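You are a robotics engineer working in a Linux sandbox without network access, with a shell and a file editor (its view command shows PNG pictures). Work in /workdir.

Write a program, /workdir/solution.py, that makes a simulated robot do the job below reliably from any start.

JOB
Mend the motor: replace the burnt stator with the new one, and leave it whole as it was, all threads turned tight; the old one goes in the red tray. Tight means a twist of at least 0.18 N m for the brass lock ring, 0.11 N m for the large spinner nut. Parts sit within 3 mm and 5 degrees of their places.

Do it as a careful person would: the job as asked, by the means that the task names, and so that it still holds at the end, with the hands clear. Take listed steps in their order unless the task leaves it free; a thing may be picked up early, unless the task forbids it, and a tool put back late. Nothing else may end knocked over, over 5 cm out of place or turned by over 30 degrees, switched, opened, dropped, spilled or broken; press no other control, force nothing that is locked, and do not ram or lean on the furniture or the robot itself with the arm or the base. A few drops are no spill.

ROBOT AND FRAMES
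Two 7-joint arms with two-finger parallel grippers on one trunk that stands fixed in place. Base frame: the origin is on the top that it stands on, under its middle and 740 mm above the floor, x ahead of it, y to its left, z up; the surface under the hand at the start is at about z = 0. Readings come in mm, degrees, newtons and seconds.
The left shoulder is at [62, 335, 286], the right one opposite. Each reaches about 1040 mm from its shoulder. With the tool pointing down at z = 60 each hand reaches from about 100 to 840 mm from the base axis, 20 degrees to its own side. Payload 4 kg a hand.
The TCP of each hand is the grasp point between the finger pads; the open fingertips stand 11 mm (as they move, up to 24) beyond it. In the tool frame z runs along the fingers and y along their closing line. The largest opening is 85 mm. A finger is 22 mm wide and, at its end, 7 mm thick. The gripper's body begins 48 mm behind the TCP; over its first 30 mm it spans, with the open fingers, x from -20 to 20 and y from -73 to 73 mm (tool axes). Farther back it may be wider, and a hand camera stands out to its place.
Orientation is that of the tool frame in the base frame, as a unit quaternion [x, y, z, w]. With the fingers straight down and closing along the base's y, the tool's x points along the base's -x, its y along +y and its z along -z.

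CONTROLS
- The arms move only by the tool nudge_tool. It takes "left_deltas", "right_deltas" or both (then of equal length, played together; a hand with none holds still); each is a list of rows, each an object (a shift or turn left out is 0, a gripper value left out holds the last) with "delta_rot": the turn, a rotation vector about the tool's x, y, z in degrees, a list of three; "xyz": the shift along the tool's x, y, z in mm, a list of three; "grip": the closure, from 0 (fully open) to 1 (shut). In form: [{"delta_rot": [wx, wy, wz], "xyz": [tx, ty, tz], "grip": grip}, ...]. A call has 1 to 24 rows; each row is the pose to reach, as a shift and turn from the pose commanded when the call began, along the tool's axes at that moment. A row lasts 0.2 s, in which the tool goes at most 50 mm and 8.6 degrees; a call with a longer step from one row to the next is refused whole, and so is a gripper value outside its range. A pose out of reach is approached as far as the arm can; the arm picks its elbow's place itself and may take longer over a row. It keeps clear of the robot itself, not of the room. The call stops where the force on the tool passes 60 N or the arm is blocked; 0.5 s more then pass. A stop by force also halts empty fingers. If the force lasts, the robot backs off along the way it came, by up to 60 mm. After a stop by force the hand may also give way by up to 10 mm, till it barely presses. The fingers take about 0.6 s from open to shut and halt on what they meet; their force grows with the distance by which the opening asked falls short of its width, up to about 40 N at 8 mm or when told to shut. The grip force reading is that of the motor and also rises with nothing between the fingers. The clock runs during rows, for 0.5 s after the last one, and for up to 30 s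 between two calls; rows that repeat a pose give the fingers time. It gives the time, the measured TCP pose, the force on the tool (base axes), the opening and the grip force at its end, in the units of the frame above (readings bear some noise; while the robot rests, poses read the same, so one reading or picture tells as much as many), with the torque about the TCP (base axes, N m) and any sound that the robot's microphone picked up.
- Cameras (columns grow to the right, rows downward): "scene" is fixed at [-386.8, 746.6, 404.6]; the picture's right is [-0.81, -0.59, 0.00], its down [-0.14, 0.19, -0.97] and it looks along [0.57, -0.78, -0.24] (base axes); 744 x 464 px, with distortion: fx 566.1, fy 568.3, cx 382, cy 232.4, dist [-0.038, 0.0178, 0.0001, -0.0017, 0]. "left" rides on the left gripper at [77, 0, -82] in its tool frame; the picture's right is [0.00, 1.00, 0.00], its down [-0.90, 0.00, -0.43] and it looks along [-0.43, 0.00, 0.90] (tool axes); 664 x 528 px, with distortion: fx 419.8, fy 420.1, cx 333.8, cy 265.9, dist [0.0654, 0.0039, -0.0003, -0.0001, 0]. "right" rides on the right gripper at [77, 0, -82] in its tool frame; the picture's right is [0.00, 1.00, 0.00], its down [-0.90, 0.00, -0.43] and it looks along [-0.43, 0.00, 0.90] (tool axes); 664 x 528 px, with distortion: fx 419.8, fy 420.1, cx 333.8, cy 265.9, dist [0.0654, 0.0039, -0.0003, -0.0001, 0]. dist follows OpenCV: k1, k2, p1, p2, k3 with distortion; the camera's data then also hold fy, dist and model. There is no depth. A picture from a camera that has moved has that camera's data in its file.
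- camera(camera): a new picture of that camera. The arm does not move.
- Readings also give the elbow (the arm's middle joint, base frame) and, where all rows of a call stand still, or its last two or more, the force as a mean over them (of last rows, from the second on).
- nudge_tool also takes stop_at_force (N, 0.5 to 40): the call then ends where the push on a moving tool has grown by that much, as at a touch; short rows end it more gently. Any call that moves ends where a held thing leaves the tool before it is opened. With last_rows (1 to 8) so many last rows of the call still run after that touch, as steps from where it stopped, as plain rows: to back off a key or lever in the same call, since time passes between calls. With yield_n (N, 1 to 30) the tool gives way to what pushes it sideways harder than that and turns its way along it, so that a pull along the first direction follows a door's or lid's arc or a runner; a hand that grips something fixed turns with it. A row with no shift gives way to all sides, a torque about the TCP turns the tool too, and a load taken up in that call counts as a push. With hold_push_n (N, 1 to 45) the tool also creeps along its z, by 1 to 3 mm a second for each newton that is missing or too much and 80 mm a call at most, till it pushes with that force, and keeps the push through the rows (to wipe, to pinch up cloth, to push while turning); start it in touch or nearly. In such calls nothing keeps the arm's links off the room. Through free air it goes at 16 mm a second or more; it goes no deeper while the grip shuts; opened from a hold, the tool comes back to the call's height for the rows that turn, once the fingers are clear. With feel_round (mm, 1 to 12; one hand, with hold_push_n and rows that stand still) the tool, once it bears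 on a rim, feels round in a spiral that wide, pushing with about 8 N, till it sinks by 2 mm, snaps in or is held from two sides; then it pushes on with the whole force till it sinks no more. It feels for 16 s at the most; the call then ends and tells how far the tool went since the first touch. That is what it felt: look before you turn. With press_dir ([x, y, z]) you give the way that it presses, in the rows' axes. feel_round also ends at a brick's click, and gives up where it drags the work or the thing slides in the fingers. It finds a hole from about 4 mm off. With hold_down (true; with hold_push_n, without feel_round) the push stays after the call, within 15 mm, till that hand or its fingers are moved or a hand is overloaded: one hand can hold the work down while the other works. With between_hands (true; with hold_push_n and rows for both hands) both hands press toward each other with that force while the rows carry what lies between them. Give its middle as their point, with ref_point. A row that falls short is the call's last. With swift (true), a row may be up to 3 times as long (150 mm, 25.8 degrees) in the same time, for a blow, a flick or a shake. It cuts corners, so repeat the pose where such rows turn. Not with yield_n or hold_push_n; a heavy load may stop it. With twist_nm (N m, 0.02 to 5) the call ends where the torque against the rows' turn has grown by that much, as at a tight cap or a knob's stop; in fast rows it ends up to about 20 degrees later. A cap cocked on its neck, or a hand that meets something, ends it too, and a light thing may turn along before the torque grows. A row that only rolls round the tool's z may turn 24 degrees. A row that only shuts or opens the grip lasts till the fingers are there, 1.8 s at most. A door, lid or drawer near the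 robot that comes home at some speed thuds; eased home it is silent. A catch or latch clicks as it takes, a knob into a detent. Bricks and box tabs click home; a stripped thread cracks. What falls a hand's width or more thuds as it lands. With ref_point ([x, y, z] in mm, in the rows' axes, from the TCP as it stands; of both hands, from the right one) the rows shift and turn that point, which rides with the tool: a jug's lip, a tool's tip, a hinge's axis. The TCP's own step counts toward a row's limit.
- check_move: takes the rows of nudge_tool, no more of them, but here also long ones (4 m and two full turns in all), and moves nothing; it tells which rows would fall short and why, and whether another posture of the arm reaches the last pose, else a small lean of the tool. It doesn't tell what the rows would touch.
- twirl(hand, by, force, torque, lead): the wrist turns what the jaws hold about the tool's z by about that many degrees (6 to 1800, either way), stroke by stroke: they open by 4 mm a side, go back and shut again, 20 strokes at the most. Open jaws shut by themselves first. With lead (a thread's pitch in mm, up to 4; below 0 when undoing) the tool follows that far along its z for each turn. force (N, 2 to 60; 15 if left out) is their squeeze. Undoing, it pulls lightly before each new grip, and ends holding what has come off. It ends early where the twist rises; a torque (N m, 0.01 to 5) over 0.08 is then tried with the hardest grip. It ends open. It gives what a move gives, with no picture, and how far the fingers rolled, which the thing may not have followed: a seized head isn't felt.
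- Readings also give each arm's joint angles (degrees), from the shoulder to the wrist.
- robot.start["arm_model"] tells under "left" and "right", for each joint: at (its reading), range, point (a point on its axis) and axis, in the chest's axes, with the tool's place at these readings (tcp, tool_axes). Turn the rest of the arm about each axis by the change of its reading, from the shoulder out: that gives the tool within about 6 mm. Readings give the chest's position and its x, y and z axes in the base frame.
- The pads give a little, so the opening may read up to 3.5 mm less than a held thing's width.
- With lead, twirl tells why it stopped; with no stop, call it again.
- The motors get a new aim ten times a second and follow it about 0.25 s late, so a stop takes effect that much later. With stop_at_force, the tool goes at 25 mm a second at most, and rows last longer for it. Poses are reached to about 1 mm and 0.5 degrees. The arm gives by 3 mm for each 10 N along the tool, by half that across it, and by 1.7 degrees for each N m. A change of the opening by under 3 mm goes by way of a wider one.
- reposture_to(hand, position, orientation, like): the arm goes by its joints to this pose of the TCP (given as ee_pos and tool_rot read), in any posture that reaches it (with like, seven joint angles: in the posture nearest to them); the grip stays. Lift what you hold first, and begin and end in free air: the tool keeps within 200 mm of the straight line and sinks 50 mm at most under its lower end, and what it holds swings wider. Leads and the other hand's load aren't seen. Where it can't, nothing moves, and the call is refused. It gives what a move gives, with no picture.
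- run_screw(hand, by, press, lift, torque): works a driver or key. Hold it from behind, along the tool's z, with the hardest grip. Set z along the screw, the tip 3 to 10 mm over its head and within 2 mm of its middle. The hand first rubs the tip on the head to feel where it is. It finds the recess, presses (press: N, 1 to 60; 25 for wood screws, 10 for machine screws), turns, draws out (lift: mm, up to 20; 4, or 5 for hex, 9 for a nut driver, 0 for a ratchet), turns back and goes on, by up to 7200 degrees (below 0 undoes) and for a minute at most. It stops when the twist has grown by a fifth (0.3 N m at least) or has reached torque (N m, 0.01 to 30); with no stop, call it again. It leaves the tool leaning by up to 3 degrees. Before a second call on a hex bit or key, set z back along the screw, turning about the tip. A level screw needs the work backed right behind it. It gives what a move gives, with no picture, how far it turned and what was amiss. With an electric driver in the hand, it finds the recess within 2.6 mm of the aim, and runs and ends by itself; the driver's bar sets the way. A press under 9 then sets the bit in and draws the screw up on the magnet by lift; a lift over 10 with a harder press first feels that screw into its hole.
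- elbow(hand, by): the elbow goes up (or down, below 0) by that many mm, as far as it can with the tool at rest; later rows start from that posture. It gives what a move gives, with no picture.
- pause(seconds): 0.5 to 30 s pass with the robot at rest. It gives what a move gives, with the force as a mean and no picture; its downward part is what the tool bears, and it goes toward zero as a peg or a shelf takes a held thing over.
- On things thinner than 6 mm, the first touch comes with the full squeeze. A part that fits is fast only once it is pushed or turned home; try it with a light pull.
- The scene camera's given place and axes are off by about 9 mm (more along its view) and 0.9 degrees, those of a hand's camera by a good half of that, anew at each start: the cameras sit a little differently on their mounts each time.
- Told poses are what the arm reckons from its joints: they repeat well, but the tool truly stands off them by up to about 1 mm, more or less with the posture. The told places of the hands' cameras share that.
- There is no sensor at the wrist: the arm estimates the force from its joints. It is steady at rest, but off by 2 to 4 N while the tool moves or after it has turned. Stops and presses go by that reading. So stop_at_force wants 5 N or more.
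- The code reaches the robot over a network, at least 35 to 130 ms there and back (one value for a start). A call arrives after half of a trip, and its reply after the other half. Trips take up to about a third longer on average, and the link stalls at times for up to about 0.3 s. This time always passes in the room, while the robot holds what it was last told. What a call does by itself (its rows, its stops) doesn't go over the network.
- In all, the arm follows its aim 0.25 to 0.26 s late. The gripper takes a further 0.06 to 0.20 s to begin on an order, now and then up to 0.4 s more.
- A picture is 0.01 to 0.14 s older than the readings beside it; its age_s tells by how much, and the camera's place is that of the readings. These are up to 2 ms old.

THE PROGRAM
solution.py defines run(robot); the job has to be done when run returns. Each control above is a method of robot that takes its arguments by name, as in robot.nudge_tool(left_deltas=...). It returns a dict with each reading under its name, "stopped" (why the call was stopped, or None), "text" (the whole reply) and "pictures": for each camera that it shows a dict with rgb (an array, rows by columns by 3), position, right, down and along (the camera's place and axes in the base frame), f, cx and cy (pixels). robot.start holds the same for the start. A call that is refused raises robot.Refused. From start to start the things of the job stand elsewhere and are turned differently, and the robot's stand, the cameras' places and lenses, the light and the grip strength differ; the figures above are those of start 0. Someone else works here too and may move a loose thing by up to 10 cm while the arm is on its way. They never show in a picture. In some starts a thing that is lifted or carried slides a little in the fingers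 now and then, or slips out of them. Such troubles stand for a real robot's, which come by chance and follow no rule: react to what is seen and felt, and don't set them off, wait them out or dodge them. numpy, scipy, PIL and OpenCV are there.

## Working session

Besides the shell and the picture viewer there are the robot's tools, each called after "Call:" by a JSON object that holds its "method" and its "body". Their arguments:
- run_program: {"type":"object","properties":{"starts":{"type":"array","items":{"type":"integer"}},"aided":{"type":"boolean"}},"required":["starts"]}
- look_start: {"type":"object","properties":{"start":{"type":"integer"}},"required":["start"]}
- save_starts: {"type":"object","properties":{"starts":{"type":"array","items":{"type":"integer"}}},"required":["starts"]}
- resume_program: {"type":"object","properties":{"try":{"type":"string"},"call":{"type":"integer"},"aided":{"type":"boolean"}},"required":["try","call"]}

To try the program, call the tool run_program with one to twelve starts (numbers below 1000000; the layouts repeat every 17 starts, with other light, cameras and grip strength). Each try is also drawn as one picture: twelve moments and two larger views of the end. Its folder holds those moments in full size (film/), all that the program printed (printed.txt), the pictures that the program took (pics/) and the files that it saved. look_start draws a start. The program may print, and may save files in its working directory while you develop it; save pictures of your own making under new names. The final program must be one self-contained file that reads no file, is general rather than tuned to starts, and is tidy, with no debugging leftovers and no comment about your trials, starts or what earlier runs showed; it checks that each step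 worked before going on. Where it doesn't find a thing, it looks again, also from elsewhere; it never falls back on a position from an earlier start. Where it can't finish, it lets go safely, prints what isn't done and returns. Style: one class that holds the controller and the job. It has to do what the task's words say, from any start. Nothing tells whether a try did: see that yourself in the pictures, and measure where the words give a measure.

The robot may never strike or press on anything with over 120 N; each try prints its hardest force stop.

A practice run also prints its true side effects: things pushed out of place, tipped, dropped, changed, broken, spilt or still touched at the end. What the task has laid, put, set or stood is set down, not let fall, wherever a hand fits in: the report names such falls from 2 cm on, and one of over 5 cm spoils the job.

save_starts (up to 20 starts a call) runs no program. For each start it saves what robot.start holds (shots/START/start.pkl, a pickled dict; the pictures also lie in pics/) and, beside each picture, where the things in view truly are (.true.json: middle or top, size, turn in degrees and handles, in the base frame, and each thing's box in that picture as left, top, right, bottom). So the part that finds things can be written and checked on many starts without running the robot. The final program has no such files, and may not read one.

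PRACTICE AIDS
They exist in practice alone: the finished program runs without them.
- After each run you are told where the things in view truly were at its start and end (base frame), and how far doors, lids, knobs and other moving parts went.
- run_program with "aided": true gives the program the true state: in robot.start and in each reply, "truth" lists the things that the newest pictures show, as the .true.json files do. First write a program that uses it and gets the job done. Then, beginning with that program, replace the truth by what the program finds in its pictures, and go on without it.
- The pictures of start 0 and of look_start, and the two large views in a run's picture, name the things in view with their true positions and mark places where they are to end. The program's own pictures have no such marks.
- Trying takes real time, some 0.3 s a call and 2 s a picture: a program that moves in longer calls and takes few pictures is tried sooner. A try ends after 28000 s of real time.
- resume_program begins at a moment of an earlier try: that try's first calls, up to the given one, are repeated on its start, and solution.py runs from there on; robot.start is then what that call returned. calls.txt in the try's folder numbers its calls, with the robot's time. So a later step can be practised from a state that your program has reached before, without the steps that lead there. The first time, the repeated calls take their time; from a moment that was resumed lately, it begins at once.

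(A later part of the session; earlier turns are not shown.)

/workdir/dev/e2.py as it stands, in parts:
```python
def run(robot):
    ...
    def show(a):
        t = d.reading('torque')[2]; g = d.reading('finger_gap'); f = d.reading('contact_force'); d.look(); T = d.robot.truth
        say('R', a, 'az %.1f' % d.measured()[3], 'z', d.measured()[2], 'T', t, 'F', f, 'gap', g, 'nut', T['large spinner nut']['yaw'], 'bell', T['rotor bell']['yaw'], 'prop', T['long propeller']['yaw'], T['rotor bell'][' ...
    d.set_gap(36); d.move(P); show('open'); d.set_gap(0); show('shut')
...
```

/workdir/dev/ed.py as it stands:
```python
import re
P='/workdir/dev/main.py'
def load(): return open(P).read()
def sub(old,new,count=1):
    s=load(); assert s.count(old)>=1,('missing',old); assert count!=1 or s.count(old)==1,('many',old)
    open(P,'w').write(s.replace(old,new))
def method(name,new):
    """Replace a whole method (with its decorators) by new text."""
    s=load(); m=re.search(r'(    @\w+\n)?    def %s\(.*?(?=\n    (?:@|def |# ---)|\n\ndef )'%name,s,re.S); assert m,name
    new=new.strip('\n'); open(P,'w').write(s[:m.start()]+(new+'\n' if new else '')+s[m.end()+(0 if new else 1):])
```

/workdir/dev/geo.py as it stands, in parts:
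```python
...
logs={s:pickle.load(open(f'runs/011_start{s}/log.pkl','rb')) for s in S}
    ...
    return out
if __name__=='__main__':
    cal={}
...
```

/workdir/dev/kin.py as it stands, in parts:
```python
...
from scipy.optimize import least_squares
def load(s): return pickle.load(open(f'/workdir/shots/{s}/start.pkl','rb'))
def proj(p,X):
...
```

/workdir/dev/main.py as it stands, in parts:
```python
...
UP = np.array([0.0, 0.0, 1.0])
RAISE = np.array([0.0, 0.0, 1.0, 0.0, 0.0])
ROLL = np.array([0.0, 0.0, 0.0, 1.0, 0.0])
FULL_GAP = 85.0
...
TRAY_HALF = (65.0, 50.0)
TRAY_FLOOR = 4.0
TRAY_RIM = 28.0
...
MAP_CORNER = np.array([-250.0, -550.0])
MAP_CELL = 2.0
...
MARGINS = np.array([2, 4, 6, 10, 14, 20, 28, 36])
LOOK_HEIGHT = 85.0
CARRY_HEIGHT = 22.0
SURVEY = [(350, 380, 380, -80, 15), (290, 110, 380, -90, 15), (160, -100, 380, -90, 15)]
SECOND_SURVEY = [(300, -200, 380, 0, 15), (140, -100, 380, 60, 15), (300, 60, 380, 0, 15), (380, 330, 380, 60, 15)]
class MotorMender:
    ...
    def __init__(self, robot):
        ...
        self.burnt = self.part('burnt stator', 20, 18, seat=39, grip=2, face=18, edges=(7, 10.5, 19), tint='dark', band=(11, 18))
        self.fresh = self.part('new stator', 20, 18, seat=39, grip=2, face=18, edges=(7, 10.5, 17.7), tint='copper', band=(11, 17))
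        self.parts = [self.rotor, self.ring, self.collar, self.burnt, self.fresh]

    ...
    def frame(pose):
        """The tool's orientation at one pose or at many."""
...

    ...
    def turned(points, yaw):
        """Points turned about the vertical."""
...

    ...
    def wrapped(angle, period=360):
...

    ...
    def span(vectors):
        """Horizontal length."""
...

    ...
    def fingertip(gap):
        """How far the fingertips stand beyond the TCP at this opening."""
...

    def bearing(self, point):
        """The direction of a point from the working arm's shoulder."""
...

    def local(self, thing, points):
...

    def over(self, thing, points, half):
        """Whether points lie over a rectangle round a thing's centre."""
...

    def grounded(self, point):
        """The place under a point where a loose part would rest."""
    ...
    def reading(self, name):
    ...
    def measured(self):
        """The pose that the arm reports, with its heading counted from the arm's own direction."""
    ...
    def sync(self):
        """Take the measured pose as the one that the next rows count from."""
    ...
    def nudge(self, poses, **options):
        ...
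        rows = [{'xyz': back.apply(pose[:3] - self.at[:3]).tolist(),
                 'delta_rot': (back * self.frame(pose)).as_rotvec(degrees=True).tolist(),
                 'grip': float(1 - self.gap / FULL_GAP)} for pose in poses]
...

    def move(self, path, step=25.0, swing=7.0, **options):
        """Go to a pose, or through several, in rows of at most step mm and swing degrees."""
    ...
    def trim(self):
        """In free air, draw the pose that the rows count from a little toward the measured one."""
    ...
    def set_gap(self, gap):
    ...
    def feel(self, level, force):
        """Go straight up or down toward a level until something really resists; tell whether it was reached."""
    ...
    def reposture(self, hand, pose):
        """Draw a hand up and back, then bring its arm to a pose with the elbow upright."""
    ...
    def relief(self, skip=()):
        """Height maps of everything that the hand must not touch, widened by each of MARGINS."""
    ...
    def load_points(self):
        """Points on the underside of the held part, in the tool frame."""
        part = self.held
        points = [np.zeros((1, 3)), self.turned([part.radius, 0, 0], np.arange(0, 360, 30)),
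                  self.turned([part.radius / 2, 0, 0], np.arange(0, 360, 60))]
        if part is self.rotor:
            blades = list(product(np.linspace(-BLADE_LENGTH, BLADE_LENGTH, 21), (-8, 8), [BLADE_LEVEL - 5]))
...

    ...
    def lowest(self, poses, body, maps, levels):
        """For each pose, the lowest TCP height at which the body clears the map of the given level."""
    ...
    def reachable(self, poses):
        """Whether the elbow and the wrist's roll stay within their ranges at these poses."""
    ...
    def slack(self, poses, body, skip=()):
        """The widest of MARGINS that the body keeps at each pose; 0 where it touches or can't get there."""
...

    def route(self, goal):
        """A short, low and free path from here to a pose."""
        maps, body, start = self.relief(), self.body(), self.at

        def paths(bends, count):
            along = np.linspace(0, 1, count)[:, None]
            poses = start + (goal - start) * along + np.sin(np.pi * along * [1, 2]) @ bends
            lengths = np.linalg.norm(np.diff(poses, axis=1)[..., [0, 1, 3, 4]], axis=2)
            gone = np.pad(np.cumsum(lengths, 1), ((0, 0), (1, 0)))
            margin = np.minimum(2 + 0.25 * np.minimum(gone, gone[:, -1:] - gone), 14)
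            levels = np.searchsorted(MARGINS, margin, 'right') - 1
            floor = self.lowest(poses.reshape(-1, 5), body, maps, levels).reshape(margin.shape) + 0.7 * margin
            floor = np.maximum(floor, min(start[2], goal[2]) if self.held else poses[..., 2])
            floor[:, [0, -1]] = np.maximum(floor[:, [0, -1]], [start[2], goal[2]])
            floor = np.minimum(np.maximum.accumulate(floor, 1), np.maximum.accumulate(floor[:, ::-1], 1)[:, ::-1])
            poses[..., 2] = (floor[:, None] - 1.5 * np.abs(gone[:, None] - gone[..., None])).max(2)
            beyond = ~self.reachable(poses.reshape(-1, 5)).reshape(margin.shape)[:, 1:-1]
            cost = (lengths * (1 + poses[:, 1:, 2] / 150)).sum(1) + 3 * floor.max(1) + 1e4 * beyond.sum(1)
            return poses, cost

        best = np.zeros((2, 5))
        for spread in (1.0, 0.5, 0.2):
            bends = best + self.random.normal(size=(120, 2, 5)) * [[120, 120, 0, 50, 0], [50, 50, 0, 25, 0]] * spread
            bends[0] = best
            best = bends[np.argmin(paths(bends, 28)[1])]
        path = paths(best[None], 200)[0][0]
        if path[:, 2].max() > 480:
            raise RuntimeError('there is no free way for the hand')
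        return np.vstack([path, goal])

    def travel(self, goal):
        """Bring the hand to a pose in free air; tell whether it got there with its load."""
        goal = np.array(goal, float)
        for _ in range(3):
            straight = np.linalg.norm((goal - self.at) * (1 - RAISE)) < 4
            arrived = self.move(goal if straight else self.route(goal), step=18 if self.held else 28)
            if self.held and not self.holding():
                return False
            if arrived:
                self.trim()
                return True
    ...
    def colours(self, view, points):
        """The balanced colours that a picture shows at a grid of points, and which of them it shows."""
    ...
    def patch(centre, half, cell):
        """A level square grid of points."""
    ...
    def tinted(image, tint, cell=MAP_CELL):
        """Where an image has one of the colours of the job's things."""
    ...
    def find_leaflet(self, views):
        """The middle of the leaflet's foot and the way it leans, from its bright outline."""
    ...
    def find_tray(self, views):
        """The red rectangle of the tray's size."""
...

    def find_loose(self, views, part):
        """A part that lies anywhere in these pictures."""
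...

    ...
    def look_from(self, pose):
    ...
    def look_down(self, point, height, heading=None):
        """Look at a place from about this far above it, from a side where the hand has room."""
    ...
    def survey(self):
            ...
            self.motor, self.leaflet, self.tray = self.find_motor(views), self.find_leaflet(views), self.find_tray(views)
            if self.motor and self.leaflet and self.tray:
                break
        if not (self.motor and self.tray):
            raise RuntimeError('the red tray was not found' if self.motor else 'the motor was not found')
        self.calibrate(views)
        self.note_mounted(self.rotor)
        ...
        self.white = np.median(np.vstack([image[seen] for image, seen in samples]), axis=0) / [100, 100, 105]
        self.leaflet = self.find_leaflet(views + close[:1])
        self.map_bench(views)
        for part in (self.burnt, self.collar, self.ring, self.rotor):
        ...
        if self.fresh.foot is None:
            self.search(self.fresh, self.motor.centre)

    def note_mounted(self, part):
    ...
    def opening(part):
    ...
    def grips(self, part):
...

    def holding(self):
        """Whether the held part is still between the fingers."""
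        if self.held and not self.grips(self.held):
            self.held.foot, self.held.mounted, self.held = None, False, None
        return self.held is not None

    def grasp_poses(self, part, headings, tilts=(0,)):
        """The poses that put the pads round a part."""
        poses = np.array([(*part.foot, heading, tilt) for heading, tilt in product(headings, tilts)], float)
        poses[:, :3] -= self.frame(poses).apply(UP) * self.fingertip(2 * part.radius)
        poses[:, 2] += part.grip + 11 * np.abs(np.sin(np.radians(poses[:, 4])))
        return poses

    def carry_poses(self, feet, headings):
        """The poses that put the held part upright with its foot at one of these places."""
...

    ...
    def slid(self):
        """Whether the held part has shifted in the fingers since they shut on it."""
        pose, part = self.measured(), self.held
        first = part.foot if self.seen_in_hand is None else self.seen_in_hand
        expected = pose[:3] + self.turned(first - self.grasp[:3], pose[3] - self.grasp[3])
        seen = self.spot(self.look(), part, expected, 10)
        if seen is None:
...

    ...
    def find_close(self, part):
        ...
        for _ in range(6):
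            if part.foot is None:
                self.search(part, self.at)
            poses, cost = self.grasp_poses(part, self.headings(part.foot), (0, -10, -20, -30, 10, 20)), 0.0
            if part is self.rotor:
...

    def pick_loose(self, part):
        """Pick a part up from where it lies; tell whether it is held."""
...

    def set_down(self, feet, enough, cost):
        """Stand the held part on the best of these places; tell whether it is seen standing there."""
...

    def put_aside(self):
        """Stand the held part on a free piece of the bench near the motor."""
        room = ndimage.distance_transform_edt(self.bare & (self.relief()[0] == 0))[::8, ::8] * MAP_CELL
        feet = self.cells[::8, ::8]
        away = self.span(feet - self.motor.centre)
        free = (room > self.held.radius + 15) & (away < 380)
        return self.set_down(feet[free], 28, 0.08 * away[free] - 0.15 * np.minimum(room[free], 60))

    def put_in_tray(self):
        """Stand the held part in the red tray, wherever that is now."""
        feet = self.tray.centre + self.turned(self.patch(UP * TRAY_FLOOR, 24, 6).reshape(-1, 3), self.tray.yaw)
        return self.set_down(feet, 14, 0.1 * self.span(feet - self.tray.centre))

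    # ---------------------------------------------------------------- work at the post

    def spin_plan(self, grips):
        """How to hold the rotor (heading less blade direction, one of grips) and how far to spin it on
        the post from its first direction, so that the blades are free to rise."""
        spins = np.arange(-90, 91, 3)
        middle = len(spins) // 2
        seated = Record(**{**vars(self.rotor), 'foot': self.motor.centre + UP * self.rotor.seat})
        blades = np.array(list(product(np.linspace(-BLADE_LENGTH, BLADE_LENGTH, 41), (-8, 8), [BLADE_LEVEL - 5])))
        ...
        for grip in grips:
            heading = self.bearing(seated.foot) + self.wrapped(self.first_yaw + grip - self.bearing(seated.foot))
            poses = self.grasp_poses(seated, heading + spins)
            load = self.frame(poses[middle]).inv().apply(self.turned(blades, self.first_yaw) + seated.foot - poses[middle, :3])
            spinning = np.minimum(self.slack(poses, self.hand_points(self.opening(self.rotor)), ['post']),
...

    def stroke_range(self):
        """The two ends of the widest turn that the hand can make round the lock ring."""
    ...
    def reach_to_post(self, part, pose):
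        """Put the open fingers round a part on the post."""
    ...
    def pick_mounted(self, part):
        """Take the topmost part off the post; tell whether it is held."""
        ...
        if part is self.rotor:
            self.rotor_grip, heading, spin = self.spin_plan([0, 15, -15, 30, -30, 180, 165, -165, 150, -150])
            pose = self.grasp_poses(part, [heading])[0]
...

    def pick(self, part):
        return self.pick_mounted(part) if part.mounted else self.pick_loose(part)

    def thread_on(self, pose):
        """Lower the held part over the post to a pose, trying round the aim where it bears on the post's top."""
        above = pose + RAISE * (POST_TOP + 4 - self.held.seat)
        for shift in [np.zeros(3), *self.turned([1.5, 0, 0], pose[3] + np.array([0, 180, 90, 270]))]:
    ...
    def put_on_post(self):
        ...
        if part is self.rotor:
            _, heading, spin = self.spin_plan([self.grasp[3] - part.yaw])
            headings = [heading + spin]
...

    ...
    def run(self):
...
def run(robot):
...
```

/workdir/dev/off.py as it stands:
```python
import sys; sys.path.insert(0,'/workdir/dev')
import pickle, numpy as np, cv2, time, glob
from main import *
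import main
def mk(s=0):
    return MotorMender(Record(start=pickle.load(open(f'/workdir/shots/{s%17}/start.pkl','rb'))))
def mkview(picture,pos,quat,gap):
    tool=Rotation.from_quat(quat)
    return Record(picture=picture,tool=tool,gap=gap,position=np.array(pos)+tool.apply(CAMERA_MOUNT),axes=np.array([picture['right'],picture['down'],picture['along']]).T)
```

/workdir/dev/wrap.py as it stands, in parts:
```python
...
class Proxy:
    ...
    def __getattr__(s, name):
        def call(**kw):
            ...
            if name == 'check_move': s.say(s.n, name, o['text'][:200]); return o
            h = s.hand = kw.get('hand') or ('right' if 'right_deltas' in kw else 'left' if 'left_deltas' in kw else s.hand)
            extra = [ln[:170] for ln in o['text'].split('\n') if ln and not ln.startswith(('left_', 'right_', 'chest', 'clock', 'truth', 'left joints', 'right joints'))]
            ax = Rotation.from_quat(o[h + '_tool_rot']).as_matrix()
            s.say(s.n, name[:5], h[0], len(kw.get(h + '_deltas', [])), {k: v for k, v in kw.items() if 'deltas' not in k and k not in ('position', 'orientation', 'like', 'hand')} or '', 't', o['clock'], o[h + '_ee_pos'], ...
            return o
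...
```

```bash
cd /workdir; cp dev/main.py dev/main_v1.py; python3 - <<'E'
import sys; sys.path.insert(0,'/workdir/dev')
from ed import *
method('route','''
    def route(self, goal):
        """A short, low and free path from here to a pose."""
        maps, body, start = self.relief(), self.body(), self.at

        def paths(bends, count):
            along = np.linspace(0, 1, count)[:, None]
            along = along - 0.1 * np.sin(2 * np.pi * along)
            poses = start + (goal - start) * along + np.sin(np.pi * along * [1, 2]) @ bends
            lengths = np.linalg.norm(np.diff(poses, axis=1)[..., [0, 1, 3, 4]], axis=2)
            gone = np.pad(np.cumsum(lengths, 1), ((0, 0), (1, 0)))
            margin = np.minimum(2 + 0.25 * np.minimum(gone, gone[:, -1:] - gone), 14)
            levels = np.searchsorted(MARGINS, margin, 'right') - 1
            floor = self.lowest(poses.reshape(-1, 5), body, maps, levels).reshape(margin.shape)
            squeeze = np.zeros(margin.shape)
            while (narrow := (floor > CEILING) & (levels > 0)).any():
                levels[narrow] -= 1
                squeeze[narrow] += 1
                floor[narrow] = self.lowest(poses[narrow], body, maps, levels[narrow])
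            floor = np.maximum(floor + 0.7 * margin, min(start[2], goal[2]) if self.held else poses[..., 2])
            floor[:, [0, -1]] = np.maximum(floor[:, [0, -1]], [start[2], goal[2]])
            blocked = floor > CEILING
            floor = np.minimum(np.maximum.accumulate(floor, 1), np.maximum.accumulate(floor[:, ::-1], 1)[:, ::-1])
            poses[..., 2] = np.minimum(floor[:, None] - 1.5 * np.abs(gone[:, None] - gone[..., None]), CEILING).max(2)
            blocked[:, 1:-1] |= ~self.reachable(poses.reshape(-1, 5)).reshape(margin.shape)[:, 1:-1]
            effort = 1 + poses[..., 2] / 150 + squeeze ** 2
            return poses, (lengths * effort[:, 1:]).sum(1) + 3 * floor.max(1) + 2000 * blocked.sum(1)

        best = np.zeros((2, 5))
        for count in (28, 56, 84):
            for spread in (1.0, 0.5, 0.2):
                bends = best + self.random.normal(size=(100, 2, 5)) * [[120, 120, 0, 50, 4], [50, 50, 0, 25, 4]] * spread
                bends[..., 4] *= bool(abs(start[4]) + abs(goal[4]) > 2)
                bends[0] = best
                best = bends[np.argmin(paths(bends, count)[1])]
            path = paths(best[None], 200)[0][0]
            if path[:, 2].max() < CEILING:
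                return np.vstack([path, goal])
        raise RuntimeError('there is no free way for the hand')
''')
method('travel','''
    def raise_elbow(self):
        """Stand the elbow up again if it has swung far out to one side."""
        side = self.turned(self.reading('elbow') - self.shoulders[self.hand], -self.bearing(self.at))[1]
        if abs(side) > 140:
            self.reply = self.robot.elbow(hand=self.hand, by=300)

    def travel(self, goal):
        """Bring the hand to a pose in free air; tell whether it got there with its load."""
        goal, loaded = np.array(goal, float), self.held is not None
        for _ in range(3):
            distance = np.linalg.norm((goal - self.at) * (1 - RAISE))
            for leg in np.array_split(self.route(goal), int(distance / 220) + 1) if distance > 4 else [goal]:
                arrived = self.move(leg, step=18 if loaded else 28)
                if loaded and not self.holding():
                    return False
                if not arrived:
                    break
                self.raise_elbow()
            else:
                self.trim()
                return True
            self.move(self.at + 30 * RAISE)
        raise RuntimeError('the arm was stopped on its way')
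''')
sub("LOOK_HEIGHT = 85.0","CEILING = 480.0\nLOOK_HEIGHT = 85.0")
sub("free = (room > self.held.radius + 15) & (away < 380)","free = (room > self.held.radius + 15) & (away < 400) & (feet[..., 0] > 20)")
E
cat > dev/sim.py <<'E'
"""Offline planning simulation with perfect perception."""
from off import *
import json
np.set_printoptions(precision=0,suppress=True,linewidth=220)
def layout(s):
    T={}
    for f in glob.glob(f'/workdir/shots/{s}/pics/*.true.json'):
        t=json.load(open(f))
        for e in (t['things'] if isinstance(t,dict) else t): T[e['name']]=e
    L={n:(np.array(T[n]['centre'],float)*(1-UP),T[n]['yaw']) for n in ('leaflet','red tray','new stator','long propeller') if n in T}
    for n,v in EXTRA.get(s,{}).items(): L.setdefault(n,(np.array([v[0],v[1],0.]),v[2]))
    return L
EXTRA={0:{'new stator':(200,-260,0)},5:{'red tray':(400,200,160)},10:{'new stator':(120,-220,0)},13:{'red tray':(294,279,160)},14:{'red tray':(400,150,160)},15:{'new stator':(200,-250,0),'red tray':(400,260,160)}}
class Fake:
    class Refused(Exception): pass
    def __init__(s,start): s.start=dict(start); s.r=s.start; s.n=0; s.track=[]
    def put(s,h,p,R):
        s.r=dict(s.r); s.r[h+'_ee_pos']=list(p); s.r[h+'_tool_rot']=list(R.as_quat()); s.r['stopped']=None; s.r['text']=''
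        s.r[h+'_elbow']=list(s.m.shoulders[h]+[0,0,400]); return s.r
    def reposture_to(s,hand,position,orientation,like): return s.put(hand,position,Rotation.from_quat(orientation))
    def nudge_tool(s,**k):
        h='left' if 'left_deltas' in k else 'right'; s.n+=1
        R=Rotation.from_quat(s.r[h+'_tool_rot']); p=np.array(s.r[h+'_ee_pos'])
        for row in k[h+'_deltas']:
            q=p+R.apply(row['xyz']); s.track.append((*q,s.m.held is not None))
        r=s.put(h,q,R*Rotation.from_rotvec(row['delta_rot'],degrees=True))
        g=85*(1-row['grip'])
        r[h+'_finger_gap']=g if g>0 else s.last-15
        if g>0: s.last=g
        r['text']='heard: snap'
        return r
class Sim(MotorMender):
    def look(s): return Record(position=s.at[:3])
    def spot(s,view,part,foot,reach): return np.array(foot)
    def propeller_yaw(s,view): return s.rotor.yaw
    def twist_held(s,p,t): return .3
    def tighten_ring(s): s.reach_to_post(s.ring,s.stroke_range()[1]); s.move(s.at+RAISE*85)
    def tray_stands(s,*a): return True
    def check_work(s): pass
    def survey(s):
        L=s.L; s.reposture('right', (150, -650, 400, -100, 0)); s.reposture('left', (350, 280, 400, -80, 0))
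        for p in SURVEY: s.look_from(p)
        s.motor=Record(centre=L['long propeller'][0],yaw=0); s.tray=Record(centre=L['red tray'][0],yaw=L['red tray'][1])
        s.leaflet=Record(centre=L['leaflet'][0]+s.turned([-96.5,0,0],L['leaflet'][1]+90),yaw=L['leaflet'][1]+90)
        for part in (s.burnt,s.collar,s.ring,s.rotor): s.note_mounted(part)
        s.rotor.yaw=s.first_yaw=-75.; s.fresh.foot=L['new stator'][0]
        s.bare=(s.cells[...,0]>s.motor.centre[0]-235)&(s.cells[...,0]<s.motor.centre[0]+470)&(s.cells[...,1]>-420)
        for turn, height in ((0, 240), (-70, 170), (10, 160), (100, 170)): s.look_down(s.motor.centre, height, s.bearing(s.motor.centre) + turn)
        s.robot.track=[]
    def let_go(s,foot):
        n=s.held.name; super().let_go(foot); s.puts.append((n[:4],foot[:2]))
        if n=='collar' and s.snap is None: s.snap=s.relief()[0]
    def best_pose(s,poses,body,purpose,skip=(),**k):
        p=super().best_pose(poses,body,purpose,skip,**k); sl=s.slack(p[None],body,skip)[0]
        if sl<8 or p[4]: s.notes.append(f'{purpose}:{sl:.0f}'+(f' tilt {p[4]:.0f}' if abs(p[4])>1 else ''))
        return p
def simulate(arg):
    s,seed=arg
    import io,contextlib
    f=Fake(pickle.load(open(f'/workdir/shots/{s}/start.pkl','rb'))); m=Sim(f); f.m=m; m.L=layout(s); m.puts=[]; m.snap=None; m.notes=[]
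    m.random=np.random.default_rng(seed)
    if seed:
        g=np.random.default_rng(seed*100+s)
        for n,sd in (('long propeller',.7),('leaflet',3),('red tray',3),('new stator',1)): m.L[n]=(m.L[n][0]+np.r_[g.normal(size=2)*sd,0],m.L[n][1])
    t=time.process_time(); o=io.StringIO()
    with contextlib.redirect_stdout(o): m.run()
    tr=np.array(f.track); held=tr[:,3]>0
    h=m.snap if m.snap is not None else m.relief()[0]
    im=np.dstack([np.clip(h,0,255),m.bare*60,(h>0)*150]).astype(np.uint8).copy()
    px=((tr[:,:2]-MAP_CORNER)/MAP_CELL).astype(int)
    for a,b,k in zip(px[:-1],px[1:],held[1:]): cv2.line(im,(int(a[1]),int(a[0])),(int(b[1]),int(b[0])),(0,255,255) if k else (200,200,200),1)
    im=im[50:400,25:525][::-1,::-1].copy(); cv2.putText(im,str(s),(5,25),0,.9,(255,255,255),2)
    line=f"{s} {o.getvalue().splitlines()[-1][:70]} cpu {time.process_time()-t:.0f} n {f.n} zmax {tr[held,2].max() if held.any() else 0:.0f} "+' '.join(f'{n}{p}' for n,p in m.puts[:3])+' '+'; '.join(m.notes)
    return line,im
if __name__=='__main__':
    from multiprocessing import Pool
    cv2.setNumThreads(0)
    seed=int(sys.argv[1]) if len(sys.argv)>1 else 0
    with Pool(4) as P: R=P.map(simulate,[(s,seed) for s in range(17)])
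    for l,_ in R: print(l)
    ims=[cv2.resize(i,None,fx=.64,fy=.64,interpolation=cv2.INTER_AREA) for _,i in R]; ims+=[ims[0]*0]*3
    cv2.imwrite('/workdir/pics/a.png',np.vstack([np.hstack(ims[i:i+4]) for i in range(0,20,4)]))
E
nproc; python3 --version; cd dev; python3 - <<'E'
from geo import logs,S,tr
for s in S:
    T=tr(logs[s]); print(s,[(n,T[n]['centre'][:2],T[n]['yaw']) for n in ('new stator','red tray','purple stock bin') if n in T], [n for n in T if n not in ('new stator','long propeller','blue washer','rotor bell','large spinner nut','scrap','leaflet','red tray','purple stock bin')])
E
grep -h "SPOT new stator" ../runs/012_start0/log.txt | head -1
```

```text
2
Python 3.13.15
   SPOT new stator pic 3 exp [ 177.4 -178.3    0. ] reach 283 d [-159.7   -9.2] true ([19.0, -188.0, 9.0], 0.0, 'tilt', 0, 'yaw', 93.0)Traceback (most recent call last):
  File "<stdin>", line 1, in <module>
  File "/workdir/dev/geo.py", line 5, in <module>
    logs={s:pickle.load(open(f'runs/011_start{s}/log.pkl','rb')) for s in S}
                        ~~~~^^^^^^^^^^^^^^^^^^^^^^^^^^^^^^^^^^^
FileNotFoundError: [Errno 2] No such file or directory: 'runs/011_start1/log.pkl'
```

```bash
cd /workdir; python3 - <<'E'
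import sys; sys.path.insert(0,'dev')
from geo import logs,S,tr
for s in (10,13,14,15):
    T=tr(logs[s]); print(s,[(n,T[n]['centre'][:2],T[n]['yaw']) for n in ('new stator','red tray','purple stock bin') if n in T], [n for n in T if n not in ('new stator','long propeller','blue washer','rotor bell','large spinner nut','scrap','leaflet','red tray','purple stock bin')])
E
```

```text
10 [('new stator', [156.0, -244.0], 179.0), ('red tray', [441.0, 161.0], 178.0), ('purple stock bin', [500.0, 480.0], -86.0)] ['brass lock ring', 'burnt stator', 'white spacer collar']
13 [('new stator', [28.0, -232.0], -111.0), ('red tray', [294.0, 279.0], 143.0), ('purple stock bin', [400.0, 480.0], -86.0)] ['brass lock ring', 'burnt stator', 'white spacer collar']
14 [('new stator', [7.0, -202.0], -58.0), ('red tray', [409.0, 228.0], 148.0), ('purple stock bin', [500.0, 380.0], -86.0)] ['brass lock ring', 'burnt stator', 'white spacer collar']
15 [('new stator', [41.0, -183.0], 43.0), ('red tray', [362.0, 287.0], 138.0), ('purple stock bin', [500.0, 480.0], -86.0)] ['brass lock ring', 'burnt stator', 'white spacer collar']
```

```bash
cd /workdir; sed -i "s/^EXTRA=.*/EXTRA={0:{'new stator':(19,-188,0)},5:{'red tray':(400,200,160)},10:{'new stator':(156,-244,0)},13:{'red tray':(294,279,143)},14:{'red tray':(409,228,148)},15:{'new stator':(41,-183,0),'red tray':(362,287,138)}}/; s/Pool(4)/Pool(2)/" dev/sim.py; export OMP_NUM_THREADS=1 OPENBLAS_NUM_THREADS=1; time python3 dev/sim.py
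```

```text
0 The motor is mended. cpu 21 n 150 zmax 126 roto[182.  26.] lock[  54. -118.] coll[ 166. -230.] set the rotor down:28; set the lock ring down:28; set the collar down:28; set the burnt stator down:14; fit the new stator:14; fit the collar:36; fit the lock ring:36; fit the rotor:36
1 The motor is mended. cpu 21 n 151 zmax 126 roto[  54. -134.] lock[ 166. -230.] coll[166.  42.] set the rotor down:28; set the lock ring down:28; set the collar down:28; set the burnt stator down:14; fit the new stator:20; fit the collar:36; fit the lock ring:36; fit the rotor:36
2 The motor is mended. cpu 22 n 150 zmax 126 roto[262. -86.] lock[  54. -118.] coll[166.  26.] set the rotor down:28; set the lock ring down:28; set the collar down:28; set the burnt stator down:10; fit the new stator:28; fit the collar:36; fit the lock ring:36; fit the rotor:36
3 The motor is mended. cpu 21 n 150 zmax 126 roto[262. -22.] lock[ 182. -118.] coll[  86. -118.] set the rotor down:28; set the lock ring down:28; set the collar down:28; set the burnt stator down:6; fit the new stator:20; fit the collar:28; fit the lock ring:28; fit the rotor:14
4 The motor is mended. cpu 21 n 151 zmax 126 roto[262. -22.] lock[ 166. -118.] coll[  86. -118.] set the rotor down:28; set the lock ring down:28; set the collar down:28; set the burnt stator down:14; fit the new stator:20; fit the collar:28; fit the lock ring:28; fit the rotor:14
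5 The motor is mended. cpu 22 n 150 zmax 126 roto[262. -86.] lock[  54. -118.] coll[166.  26.] set the rotor down:28; set the lock ring down:28; set the collar down:28; set the burnt stator down:14; fit the new stator:28; fit the collar:36; fit the lock ring:36; fit the rotor:36
6 The motor is mended. cpu 22 n 173 zmax 126 roto[214. -38.] lock[ 118. -166.] coll[  38. -166.] set the rotor down:28; set the lock ring down:28; set the collar down:28; set the burnt stator down:14; grip the new stator:14 tilt -10; fit the new stator:14 tilt -10; fit the collar:14; fit the lock ring:14; fit the rotor:10
7 The motor is mended. cpu 21 n 153 zmax 126 roto[198. 122.] lock[ 166. -118.] coll[  86. -118.] set the rotor down:28; set the lock ring down:28; set the collar down:28; set the burnt stator down:14; fit the new stator:20; fit the collar:28; fit the lock ring:28; fit the rotor:14
8 The motor is mended. cpu 22 n 153 zmax 126 roto[198. 122.] lock[ 166. -118.] coll[  86. -118.] set the rotor down:28; set the lock ring down:28; set the collar down:28; set the burnt stator down:14; fit the new stator:20; fit the collar:28; fit the lock ring:28; fit the rotor:14
9 The motor is mended. cpu 22 n 178 zmax 129 roto[134. -70.] lock[ 118. -166.] coll[214. 106.] set the rotor down:28; set the lock ring down:28; set the collar down:20; set the burnt stator down:14; grip the new stator:14 tilt -10; fit the new stator:14 tilt -10; fit the collar:14; fit the lock ring:14; fit the rotor:14
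10 The motor is mended. cpu 21 n 150 zmax 126 roto[  54. -134.] lock[166.  26.] coll[246.  42.] set the rotor down:28; set the lock ring down:28; set the collar down:36; set the burnt stator down:14; fit the new stator:20; fit the collar:36; fit the lock ring:36; fit the rotor:36
11 The motor is mended. cpu 22 n 178 zmax 215 roto[214. -22.] lock[118. -86.] coll[ 166. -150.] set the rotor down:28; set the lock ring down:28; set the collar down:28; set the burnt stator down:14; fit the new stator:14; fit the collar:14; fit the lock ring:14; fit the rotor:14
12 The motor is mended. cpu 20 n 151 zmax 126 roto[278.  -6.] lock[ 166. -118.] coll[ 230. -118.] set the rotor down:36; set the lock ring down:28; set the collar down:28; set the burnt stator down:14; fit the new stator:20; fit the collar:28; fit the lock ring:28; fit the rotor:14
13 The motor is mended. cpu 21 n 158 zmax 307 roto[118.  74.] lock[ 102. -214.] coll[ 438. -102.] set the rotor down:14; set the lock ring down:20; set the collar down:28; set the burnt stator down:4; grip the new stator:14 tilt -10; fit the new stator:36 tilt -10; fit the collar:36; fit the lock ring:36; fit the rotor:10
14 The motor is mended. cpu 21 n 151 zmax 126 roto[ 262. -214.] lock[166. -70.] coll[  54. -134.] set the rotor down:28; set the lock ring down:36; set the collar down:28; set the burnt stator down:14; fit the new stator:20; fit the collar:28; fit the lock ring:28; fit the rotor:36
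15 The motor is mended. cpu 21 n 150 zmax 126 roto[ 262. -134.] lock[166.  26.] coll[  38. -102.] set the rotor down:28; set the lock ring down:28; set the collar down:36; set the burnt stator down:14; fit the new stator:36; fit the collar:36; fit the lock ring:36; fit the rotor:36
16 The motor is mended. cpu 21 n 183 zmax 206 roto[150. -86.] lock[  22. -134.] coll[ 182. -230.] set the rotor down:28; set the lock ring down:28; set the collar down:28; set the burnt stator down:6; fit the new stator:14; fit the collar:14; fit the lock ring:14; fit the rotor:14
real	3m13.553s
user	5m58.173s
sys	0m4.298s
```

View /workdir/pics/a.png

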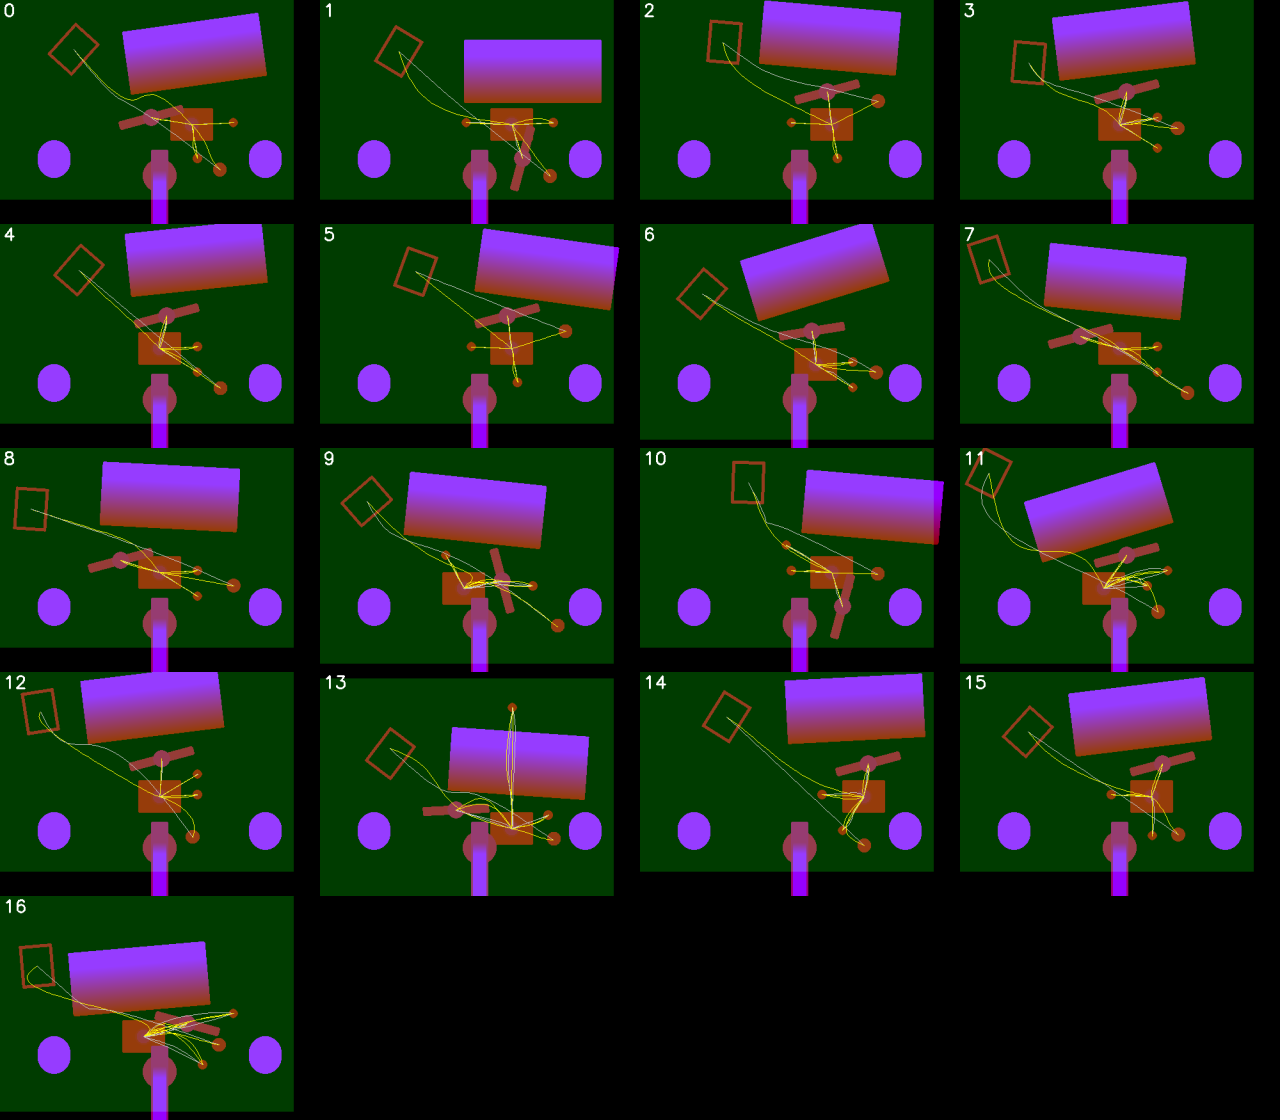

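```bash
cd /workdir; python3 - <<'E'
import sys; sys.path.insert(0,'/workdir/dev')
from ed import *
method('holding','''
    def holding(self):
        """Whether the held part is still gripped as it was. If it has slipped and the fingers
        have caught it by another place, it is lowered until it rests before they open."""
        part = self.held
        if part and not self.grips(part):
            self.held, part.foot, part.mounted = None, None, False
            if self.reading('finger_gap') > 3:
                self.feel(self.fingertip(0) + 1, 7)
                self.set_gap(self.opening(part))
        return self.held is not None
''')
method('carry_poses','''
    def carry_poses(self, feet, headings, leans=(0,)):
        """The poses that put the held part, upright or leaning so much, with its foot at one of these places."""
        poses = np.array([(*foot, heading, lean) for foot, heading, lean in product(feet, headings, leans)], float)
        poses[:, 2] += self.held.radius * np.abs(np.sin(np.radians(poses[:, 4])))
        poses[:, 4] += self.grasp[4]
        poses[:, :3] += poses[:, :3] - self.carried(self.held.foot, poses)
        return poses

    def carried(self, point, pose):
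        """Where a point of the held part, given as it was when gripped, is with the hand at a pose."""
        return pose[..., :3] + (self.frame(pose) * self.frame(self.grasp).inv()).apply(point - self.grasp[:3])
''')
sub("""        pose, part = self.measured(), self.held
        first = part.foot if self.seen_in_hand is None else self.seen_in_hand
        expected = pose[:3] + self.turned(first - self.grasp[:3], pose[3] - self.grasp[3])
""","""        part = self.held
        first = part.foot if self.seen_in_hand is None else self.seen_in_hand
        expected = self.carried(first, self.measured())
""")
method('set_down','''
    def set_down(self, pose):
        """Lower the held part from over a pose until it rests, and let go; tell whether it is seen standing there."""
        part = self.held
        foot = self.grounded(self.carried(part.foot, pose))
        self.feel(pose[2] - 1.5, 7)
        if not self.holding():
            return False
        self.let_go(foot)
        part.foot = self.spot(self.look(), part, foot, 14)
        return part.foot is not None

    def setting_pose(self, feet, cost, enough, swing, leans=(0,)):
        """The best pose for standing the held part on one of these places."""
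        poses = self.carry_poses(feet, self.at[3] + np.arange(-swing, swing + 1, 30), leans)
        return self.best_pose(poses, self.body(self.opening(self.held)), f'set the {self.held.name} down',
                              enough=enough, cost=np.repeat(cost, len(poses) // len(feet)))
''')
method('put_aside','''
    def put_aside(self):
        """Stand the held part on a free piece of the bench near the motor, between the mast and the leaflet."""
        room = ndimage.distance_transform_edt(self.bare & (self.relief()[0] == 0))[::8, ::8] * MAP_CELL
        feet = self.cells[::8, ::8]
        away = self.span(feet - self.motor.centre)
        free = (room > self.held.radius + 12) & (away < 400) & (feet[..., 0] > 20) & (self.local(self.leaflet, feet)[..., 0] < 0)
        if not free.any():
            raise RuntimeError(f'there is no free place for the {self.held.name}')
        pose = self.setting_pose(feet[free], 0.08 * away[free] - 0.15 * np.minimum(room[free], 60), 28, 90)
        return self.travel(pose + RAISE * CARRY_HEIGHT) and self.set_down(pose)
''')
method('put_in_tray','''
    def put_in_tray(self):
        """Stand the held part in the red tray, following the tray if it has been moved."""
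        for _ in range(3):
            feet = self.tray.centre + self.turned(self.patch(UP * TRAY_FLOOR, 18, 6).reshape(-1, 3), self.tray.yaw)
            pose = self.setting_pose(feet, 0.1 * self.span(feet - self.tray.centre), 14, 180, (0, -6, -12, -18))
            if not self.travel(pose + RAISE * (TRAY_RIM + 12)):
                return False
            if self.tray_stands(self.look()):
                return self.set_down(pose)
            self.search_tray()
        raise RuntimeError('the red tray was not seen from close by')
''')
sub('''    def find_loose(self, views, part):''','''    def tray_stands(self, view):
        """Whether a picture shows the tray's red where it was, and none beside it."""
        points = self.patch(self.tray.centre + UP * (TRAY_RIM - 2), 130, MAP_CELL)
        image, seen = self.colours(view, points)
        red = self.tinted(image, 'red')
        seen &= self.span(points - self.at[:3]) > 40
        inside = seen & self.over(self.tray, points, np.subtract(TRAY_HALF, 6))
        outside = seen & ~self.over(self.tray, points, np.add(TRAY_HALF, 10))
        return (red & inside).sum() > 0.75 * inside.sum() and (red & outside).sum() < 0.08 * inside.sum()

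    def find_loose(self, views, part):''')
sub('''            if self.motor and self.leaflet and self.tray:
                break
        if not (self.motor and self.tray):
            raise RuntimeError('the red tray was not found' if self.motor else 'the motor was not found')
''','''            missing = [name for name in ('motor', 'leaflet', 'tray') if not getattr(self, name)]
            if not missing:
                break
        else:
            raise RuntimeError(f'the {missing[0]} was not found')
''')
sub('''        self.leaflet = self.find_leaflet(views + close[:1])
''','''        self.leaflet = self.find_leaflet(views + close[:1]) or self.leaflet
        self.tray = self.find_tray(views) or self.tray
''')
method('search','''
    def views_round(self, near, height):
        """One new picture after another: first of a place from three sides, then of the whole bench."""
        near = near[:3] * (1 - UP)
        self.move(self.at + RAISE * max(0, 150 - self.at[2]))
        if not self.holding():
            self.set_gap(FULL_GAP)
        for more, turn in ((0, 0), (0, 90), (80, -80)):
            yield self.look_down(near, height + more, self.bearing(near) + turn)
        for pose in SURVEY[::-1] + SECOND_SURVEY[::-1]:
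            yield self.look_from(pose)

    def search(self, part, near):
        """Find a part that is not where it was: it may have fallen on the post or lie anywhere."""
        part.foot, part.mounted = None, False
        seat = self.motor.centre + UP * part.seat
        for view in self.views_round(near, 200):
            if self.span(near[:3] - seat) < 20 and self.spot(view, part, seat, 3) is not None:
                self.note_mounted(part)
            else:
                part.foot = self.find_loose([view], part)
            if part.foot is not None:
                if part is self.rotor:
                    part.yaw = self.propeller_yaw(view) or part.yaw
                return
        raise RuntimeError(f'the {part.name} was not found')

    def search_tray(self):
        for view in self.views_round(self.tray.centre, 240):
            if tray := self.find_tray([view]):
                self.tray = tray
                return
        raise RuntimeError('the red tray was not found again')
''')
sub("self.search(self.fresh, self.motor.centre)","self.search(self.fresh, self.motor.centre - [0, 120, 0])")
method('pick','''
    def pick(self, part):
        if part.foot is None:
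            self.search(part, self.at)
        return self.pick_mounted(part) if part.mounted else self.pick_loose(part)
''')
sub('''            if part.foot is None:
                self.search(part, self.at)
            poses, cost''','''            poses, cost''')
sub('''    def spin_plan(self, grips):
        """How to hold the rotor (heading less blade direction, one of grips) and how far to spin it on
        the post from its first direction, so that the blades are free to rise."""''','''    def spin_plan(self, yaw, grips):
        """How to hold the rotor (heading less blade direction, one of grips) and how far to spin it on
        the post from a direction of the blades, so that they are free to rise."""''')
sub("self.wrapped(self.first_yaw + grip - self.bearing(seated.foot))","self.wrapped(yaw + grip - self.bearing(seated.foot))")
sub("self.turned(blades, self.first_yaw)","self.turned(blades, yaw)")
sub("self.spin_plan([0, 15,","self.spin_plan(part.yaw, [0, 15,")
sub("self.spin_plan([self.grasp[3] - part.yaw])","self.spin_plan(self.first_yaw, [self.grasp[3] - part.yaw])")
E
cat > dev/e3.py <<'E'

def run(robot):
    d = Dev(Proxy(robot)); d.views = []; d.spots = []
    d.sync(); d.gap = 36; say = d.robot.say
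    P = d.at.copy(); P[4] = 0
    def show(a, look=False):
        t = d.reading('torque')[2]; g = d.reading('finger_gap'); f = d.reading('contact_force'); ex = []
        if look:
            d.look(); T = d.robot.truth
            ex = ['nut', T['large spinner nut']['yaw'], 'bell', T['rotor bell']['yaw'], 'prop', T['long propeller']['yaw'], T['rotor bell']['tilt'], T['rotor bell']['centre']]
        print(a, d.measured()[:4], 'T', t, 'F', f, 'gap', g, *ex)
    show('open', 1)
    for dz, turn, sw in ((12, 3, 2), (12, 5, 2), (12, 8, 2), (12, 8, 4), (15, 8, 2)):
        d.set_gap(0); d.move(P - dz * RAISE, step=3); show('press')
        d.move(d.at - turn * ROLL, swing=sw); show(turn)
        d.set_gap(36); show('open', 1)
        d.move(P)
    d.set_gap(0); d.move(P - 12 * RAISE, step=3); show('press')
    for a in (-3, -3, -3, -3, 1, 1, -3, -3, 1, 1):
        d.move(d.at + a * ROLL, swing=2); show(a)
    d.set_gap(36); show('open', 1)
    d.move(P + 60 * RAISE)
E
cat dev/main.py dev/wrap.py dev/e3.py > solution.py
```

```text
(no output)
```

Call:
{"method": "resume_program", "body": {"try": "016_start13", "call": 41, "aided": true}}

```text
start 13: the program ran to its end; ended at 147 s after 46 calls; force stops 0; side effects: none; picture: runs/018_start13/film.png
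truly, at the start (base frame, mm): new stator middle [28.0, -232.0, 9.0], turned -111.0 degrees; long propeller middle [60.0, -100.0, 86.0], turned -75.0 degrees; rotor bell middle [60.0, -100.0, 71.0], turned -90.0 degrees; large spinner nut middle [60.0, -100.0, 108.0], turned -90.0 degrees; scrap top [294.0, 279.0, 4.0], turned 143.0 degrees; leaflet middle [264.0, -121.0, 133.0], turned -94.0 degrees
truly, at the end (base frame, mm): new stator middle [28.0, -232.0, 9.0], turned -111.0 degrees; white spacer collar middle [60.0, -100.0, 60.0], turned -90.0 degrees; long propeller middle [-57.0, -144.0, 49.0], turned -28.0 degrees; blue washer middle [-56.0, -144.0, 56.0], turned -43.0 degrees; brass lock ring middle [60.0, -100.0, 67.0], turned -90.0 degrees; rotor bell middle [-56.0, -144.0, 34.0], turned -28.0 degrees; large spinner nut middle [-56.0, -144.0, 71.0], turned -28.0 degrees; burnt stator middle [60.0, -100.0, 48.0], turned -90.0 degrees; scrap top [294.0, 279.0, 4.0], turned 143.0 degrees; leaflet middle [264.0, -121.0, 133.0], turned -94.0 degrees
open [ -58.4 -133.8   84.8  -81.6] T 0.12 F [ 0.7  0.2 -2. ] gap 36.1 nut -13.0 bell -13.0 prop 1.0 0 [-57.0, -135.0, 34.0]
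press [ -57.8 -134.3   84.4  -81.5] T 0.16 F [ 4.5  8.4 21.4] gap 20.5
3 [ -57.4 -135.3   84.2  -84.2] T 0.28 F [ 2.9  6.3 19.5] gap 20.5
open [ -57.6 -134.8   84.2  -84.2] T 0.07 F [ 0.6  0.1 -1.2] gap 36.3 nut -15.0 bell -15.0 prop -1.0 0 [-57.0, -135.0, 34.0]
press [ -57.9 -134.2   84.5  -81.6] T 0.0 F [ 1.7  7.8 21.8] gap 20.5
5 [ -57.6 -135.4   83.4  -86.1] T 0.07 F [ 2.6  4.9 20. ] gap 20.5
open [ -57.4 -135.1   83.5  -86.1] T 0.02 F [-0.8  1.5  0.9] gap 36.3 nut -17.0 bell -17.0 prop -3.0 0 [-57.0, -135.0, 34.0]
press [ -57.8 -134.1   84.1  -81.8] T -0.21 F [ 5.6  6.  23.7] gap 20.5
8 [ -56.4 -135.9   83.5  -89. ] T 0.17 F [ 3.5  4.2 17.8] gap 20.5
open [ -56.5 -135.9   83.5  -89.1] T 0.03 F [-0.2  1.8 -0.2] gap 36.3 nut -20.0 bell -20.0 prop -8.0 0 [-56.0, -137.0, 34.0]
press [ -57.5 -134.1   84.5  -81.8] T 0.04 F [ 3.7  5.5 21.4] gap 20.5
8 [ -55.8 -136.3   84.   -89.5] T 0.09 F [ 5.3  4.9 19.3] gap 20.5
open [ -56.1 -136.1   83.9  -89.6] T 0.01 F [ 0.4 -0.4 -0.1] gap 36.3 nut -21.0 bell -21.0 prop -13.0 0 [-55.0, -139.0, 34.0]
press [ -58.2 -134.9   83.   -81.7] T -0.06 F [ 3.9  6.4 22.9] gap 20.5
8 [ -57.3 -136.6   83.   -88.9] T 0.26 F [ 3.9  3.7 23.4] gap 20.5
open [ -57.3 -136.4   83.1  -89. ] T -0.09 F [-0.2  0.1 -1.1] gap 36.3 nut -20.0 bell -20.0 prop -17.0 0 [-56.0, -140.0, 34.0]
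press [ -57.9 -133.9   84.2  -81.7] T 0.09 F [ 2.3  7.2 22.2] gap 20.5
-3 [ -57.1 -134.8   84.1  -84.4] T 0.01 F [ 5.6  6.  22. ] gap 20.5
-3 [ -56.3 -135.7   84.1  -87.1] T 0.0 F [ 4.3  5.2 20.9] gap 20.5
-3 [ -55.9 -136.8   84.1  -90. ] T 0.13 F [ 4.   4.2 18.8] gap 20.5
-3 [ -55.6 -137.7   83.9  -92.9] T 0.22 F [ 5.4  1.  19.4] gap 20.5
1 [ -55.7 -137.8   83.7  -92.5] T 0.11 F [ 5.7  2.5 19.7] gap 20.5
1 [ -55.8 -137.8   83.5  -91.6] T 0.13 F [ 5.5  1.8 19.2] gap 20.5
-3 [ -55.7 -138.2   83.4  -93.9] T 0.29 F [ 3.9  1.  16.5] gap 20.5
-3 [ -56.6 -139.4   83.4  -97. ] T 0.11 F [ 3.9 -1.  17.9] gap 20.5
1 [ -56.6 -139.4   83.3  -96.6] T -0.03 F [ 4.  -1.3 17.5] gap 20.5
1 [ -56.7 -139.2   83.2  -95.7] T 0.02 F [ 3.  -1.2 17.5] gap 20.5
open [ -56.8 -138.3   83.3  -95.7] T 0.07 F [ 0.2 -0.2  0.1] gap 36.3 nut -28.0 bell -28.0 prop -28.0 0 [-56.0, -144.0, 34.0]
```

```bash
cd /workdir; cat > dev/e3.py <<'E'

def run(robot):
    d = Dev(Proxy(robot)); d.views = []; d.spots = []
    d.sync(); d.gap = 0
    P = d.at.copy(); P[4] = 0
    def show(a, look=True):
        t = d.reading('torque')[2]; g = d.reading('finger_gap'); f = d.reading('contact_force'); ex = []
        if look:
            d.look(); T = d.robot.truth
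            ex = ['nut', T['large spinner nut']['yaw'], 'bell', T['rotor bell']['yaw'], 'prop', T['long propeller']['yaw'], T['rotor bell']['tilt'], T['rotor bell']['centre']]
        print(a, d.measured()[:4], 'T', t, 'F', f, 'gap', g, *ex)
    show('start')
    for a in (-6, -12, -20, -30, -42, -20, 0):
        d.move(P + a * ROLL, swing=4); show(a)
    d.set_gap(63); d.move(P + 40 * RAISE + 7.5 * ROLL); d.set_gap(0); P = d.at.copy(); show('nut')
    for a in (-4, -8, -14, -20):
        d.move(P + a * ROLL, swing=2); show(a)
    d.set_gap(36); show('open')
    d.move(P + 60 * RAISE)
E
cat dev/main.py dev/wrap.py dev/e3.py > solution.py
```

```text
(no output)
```

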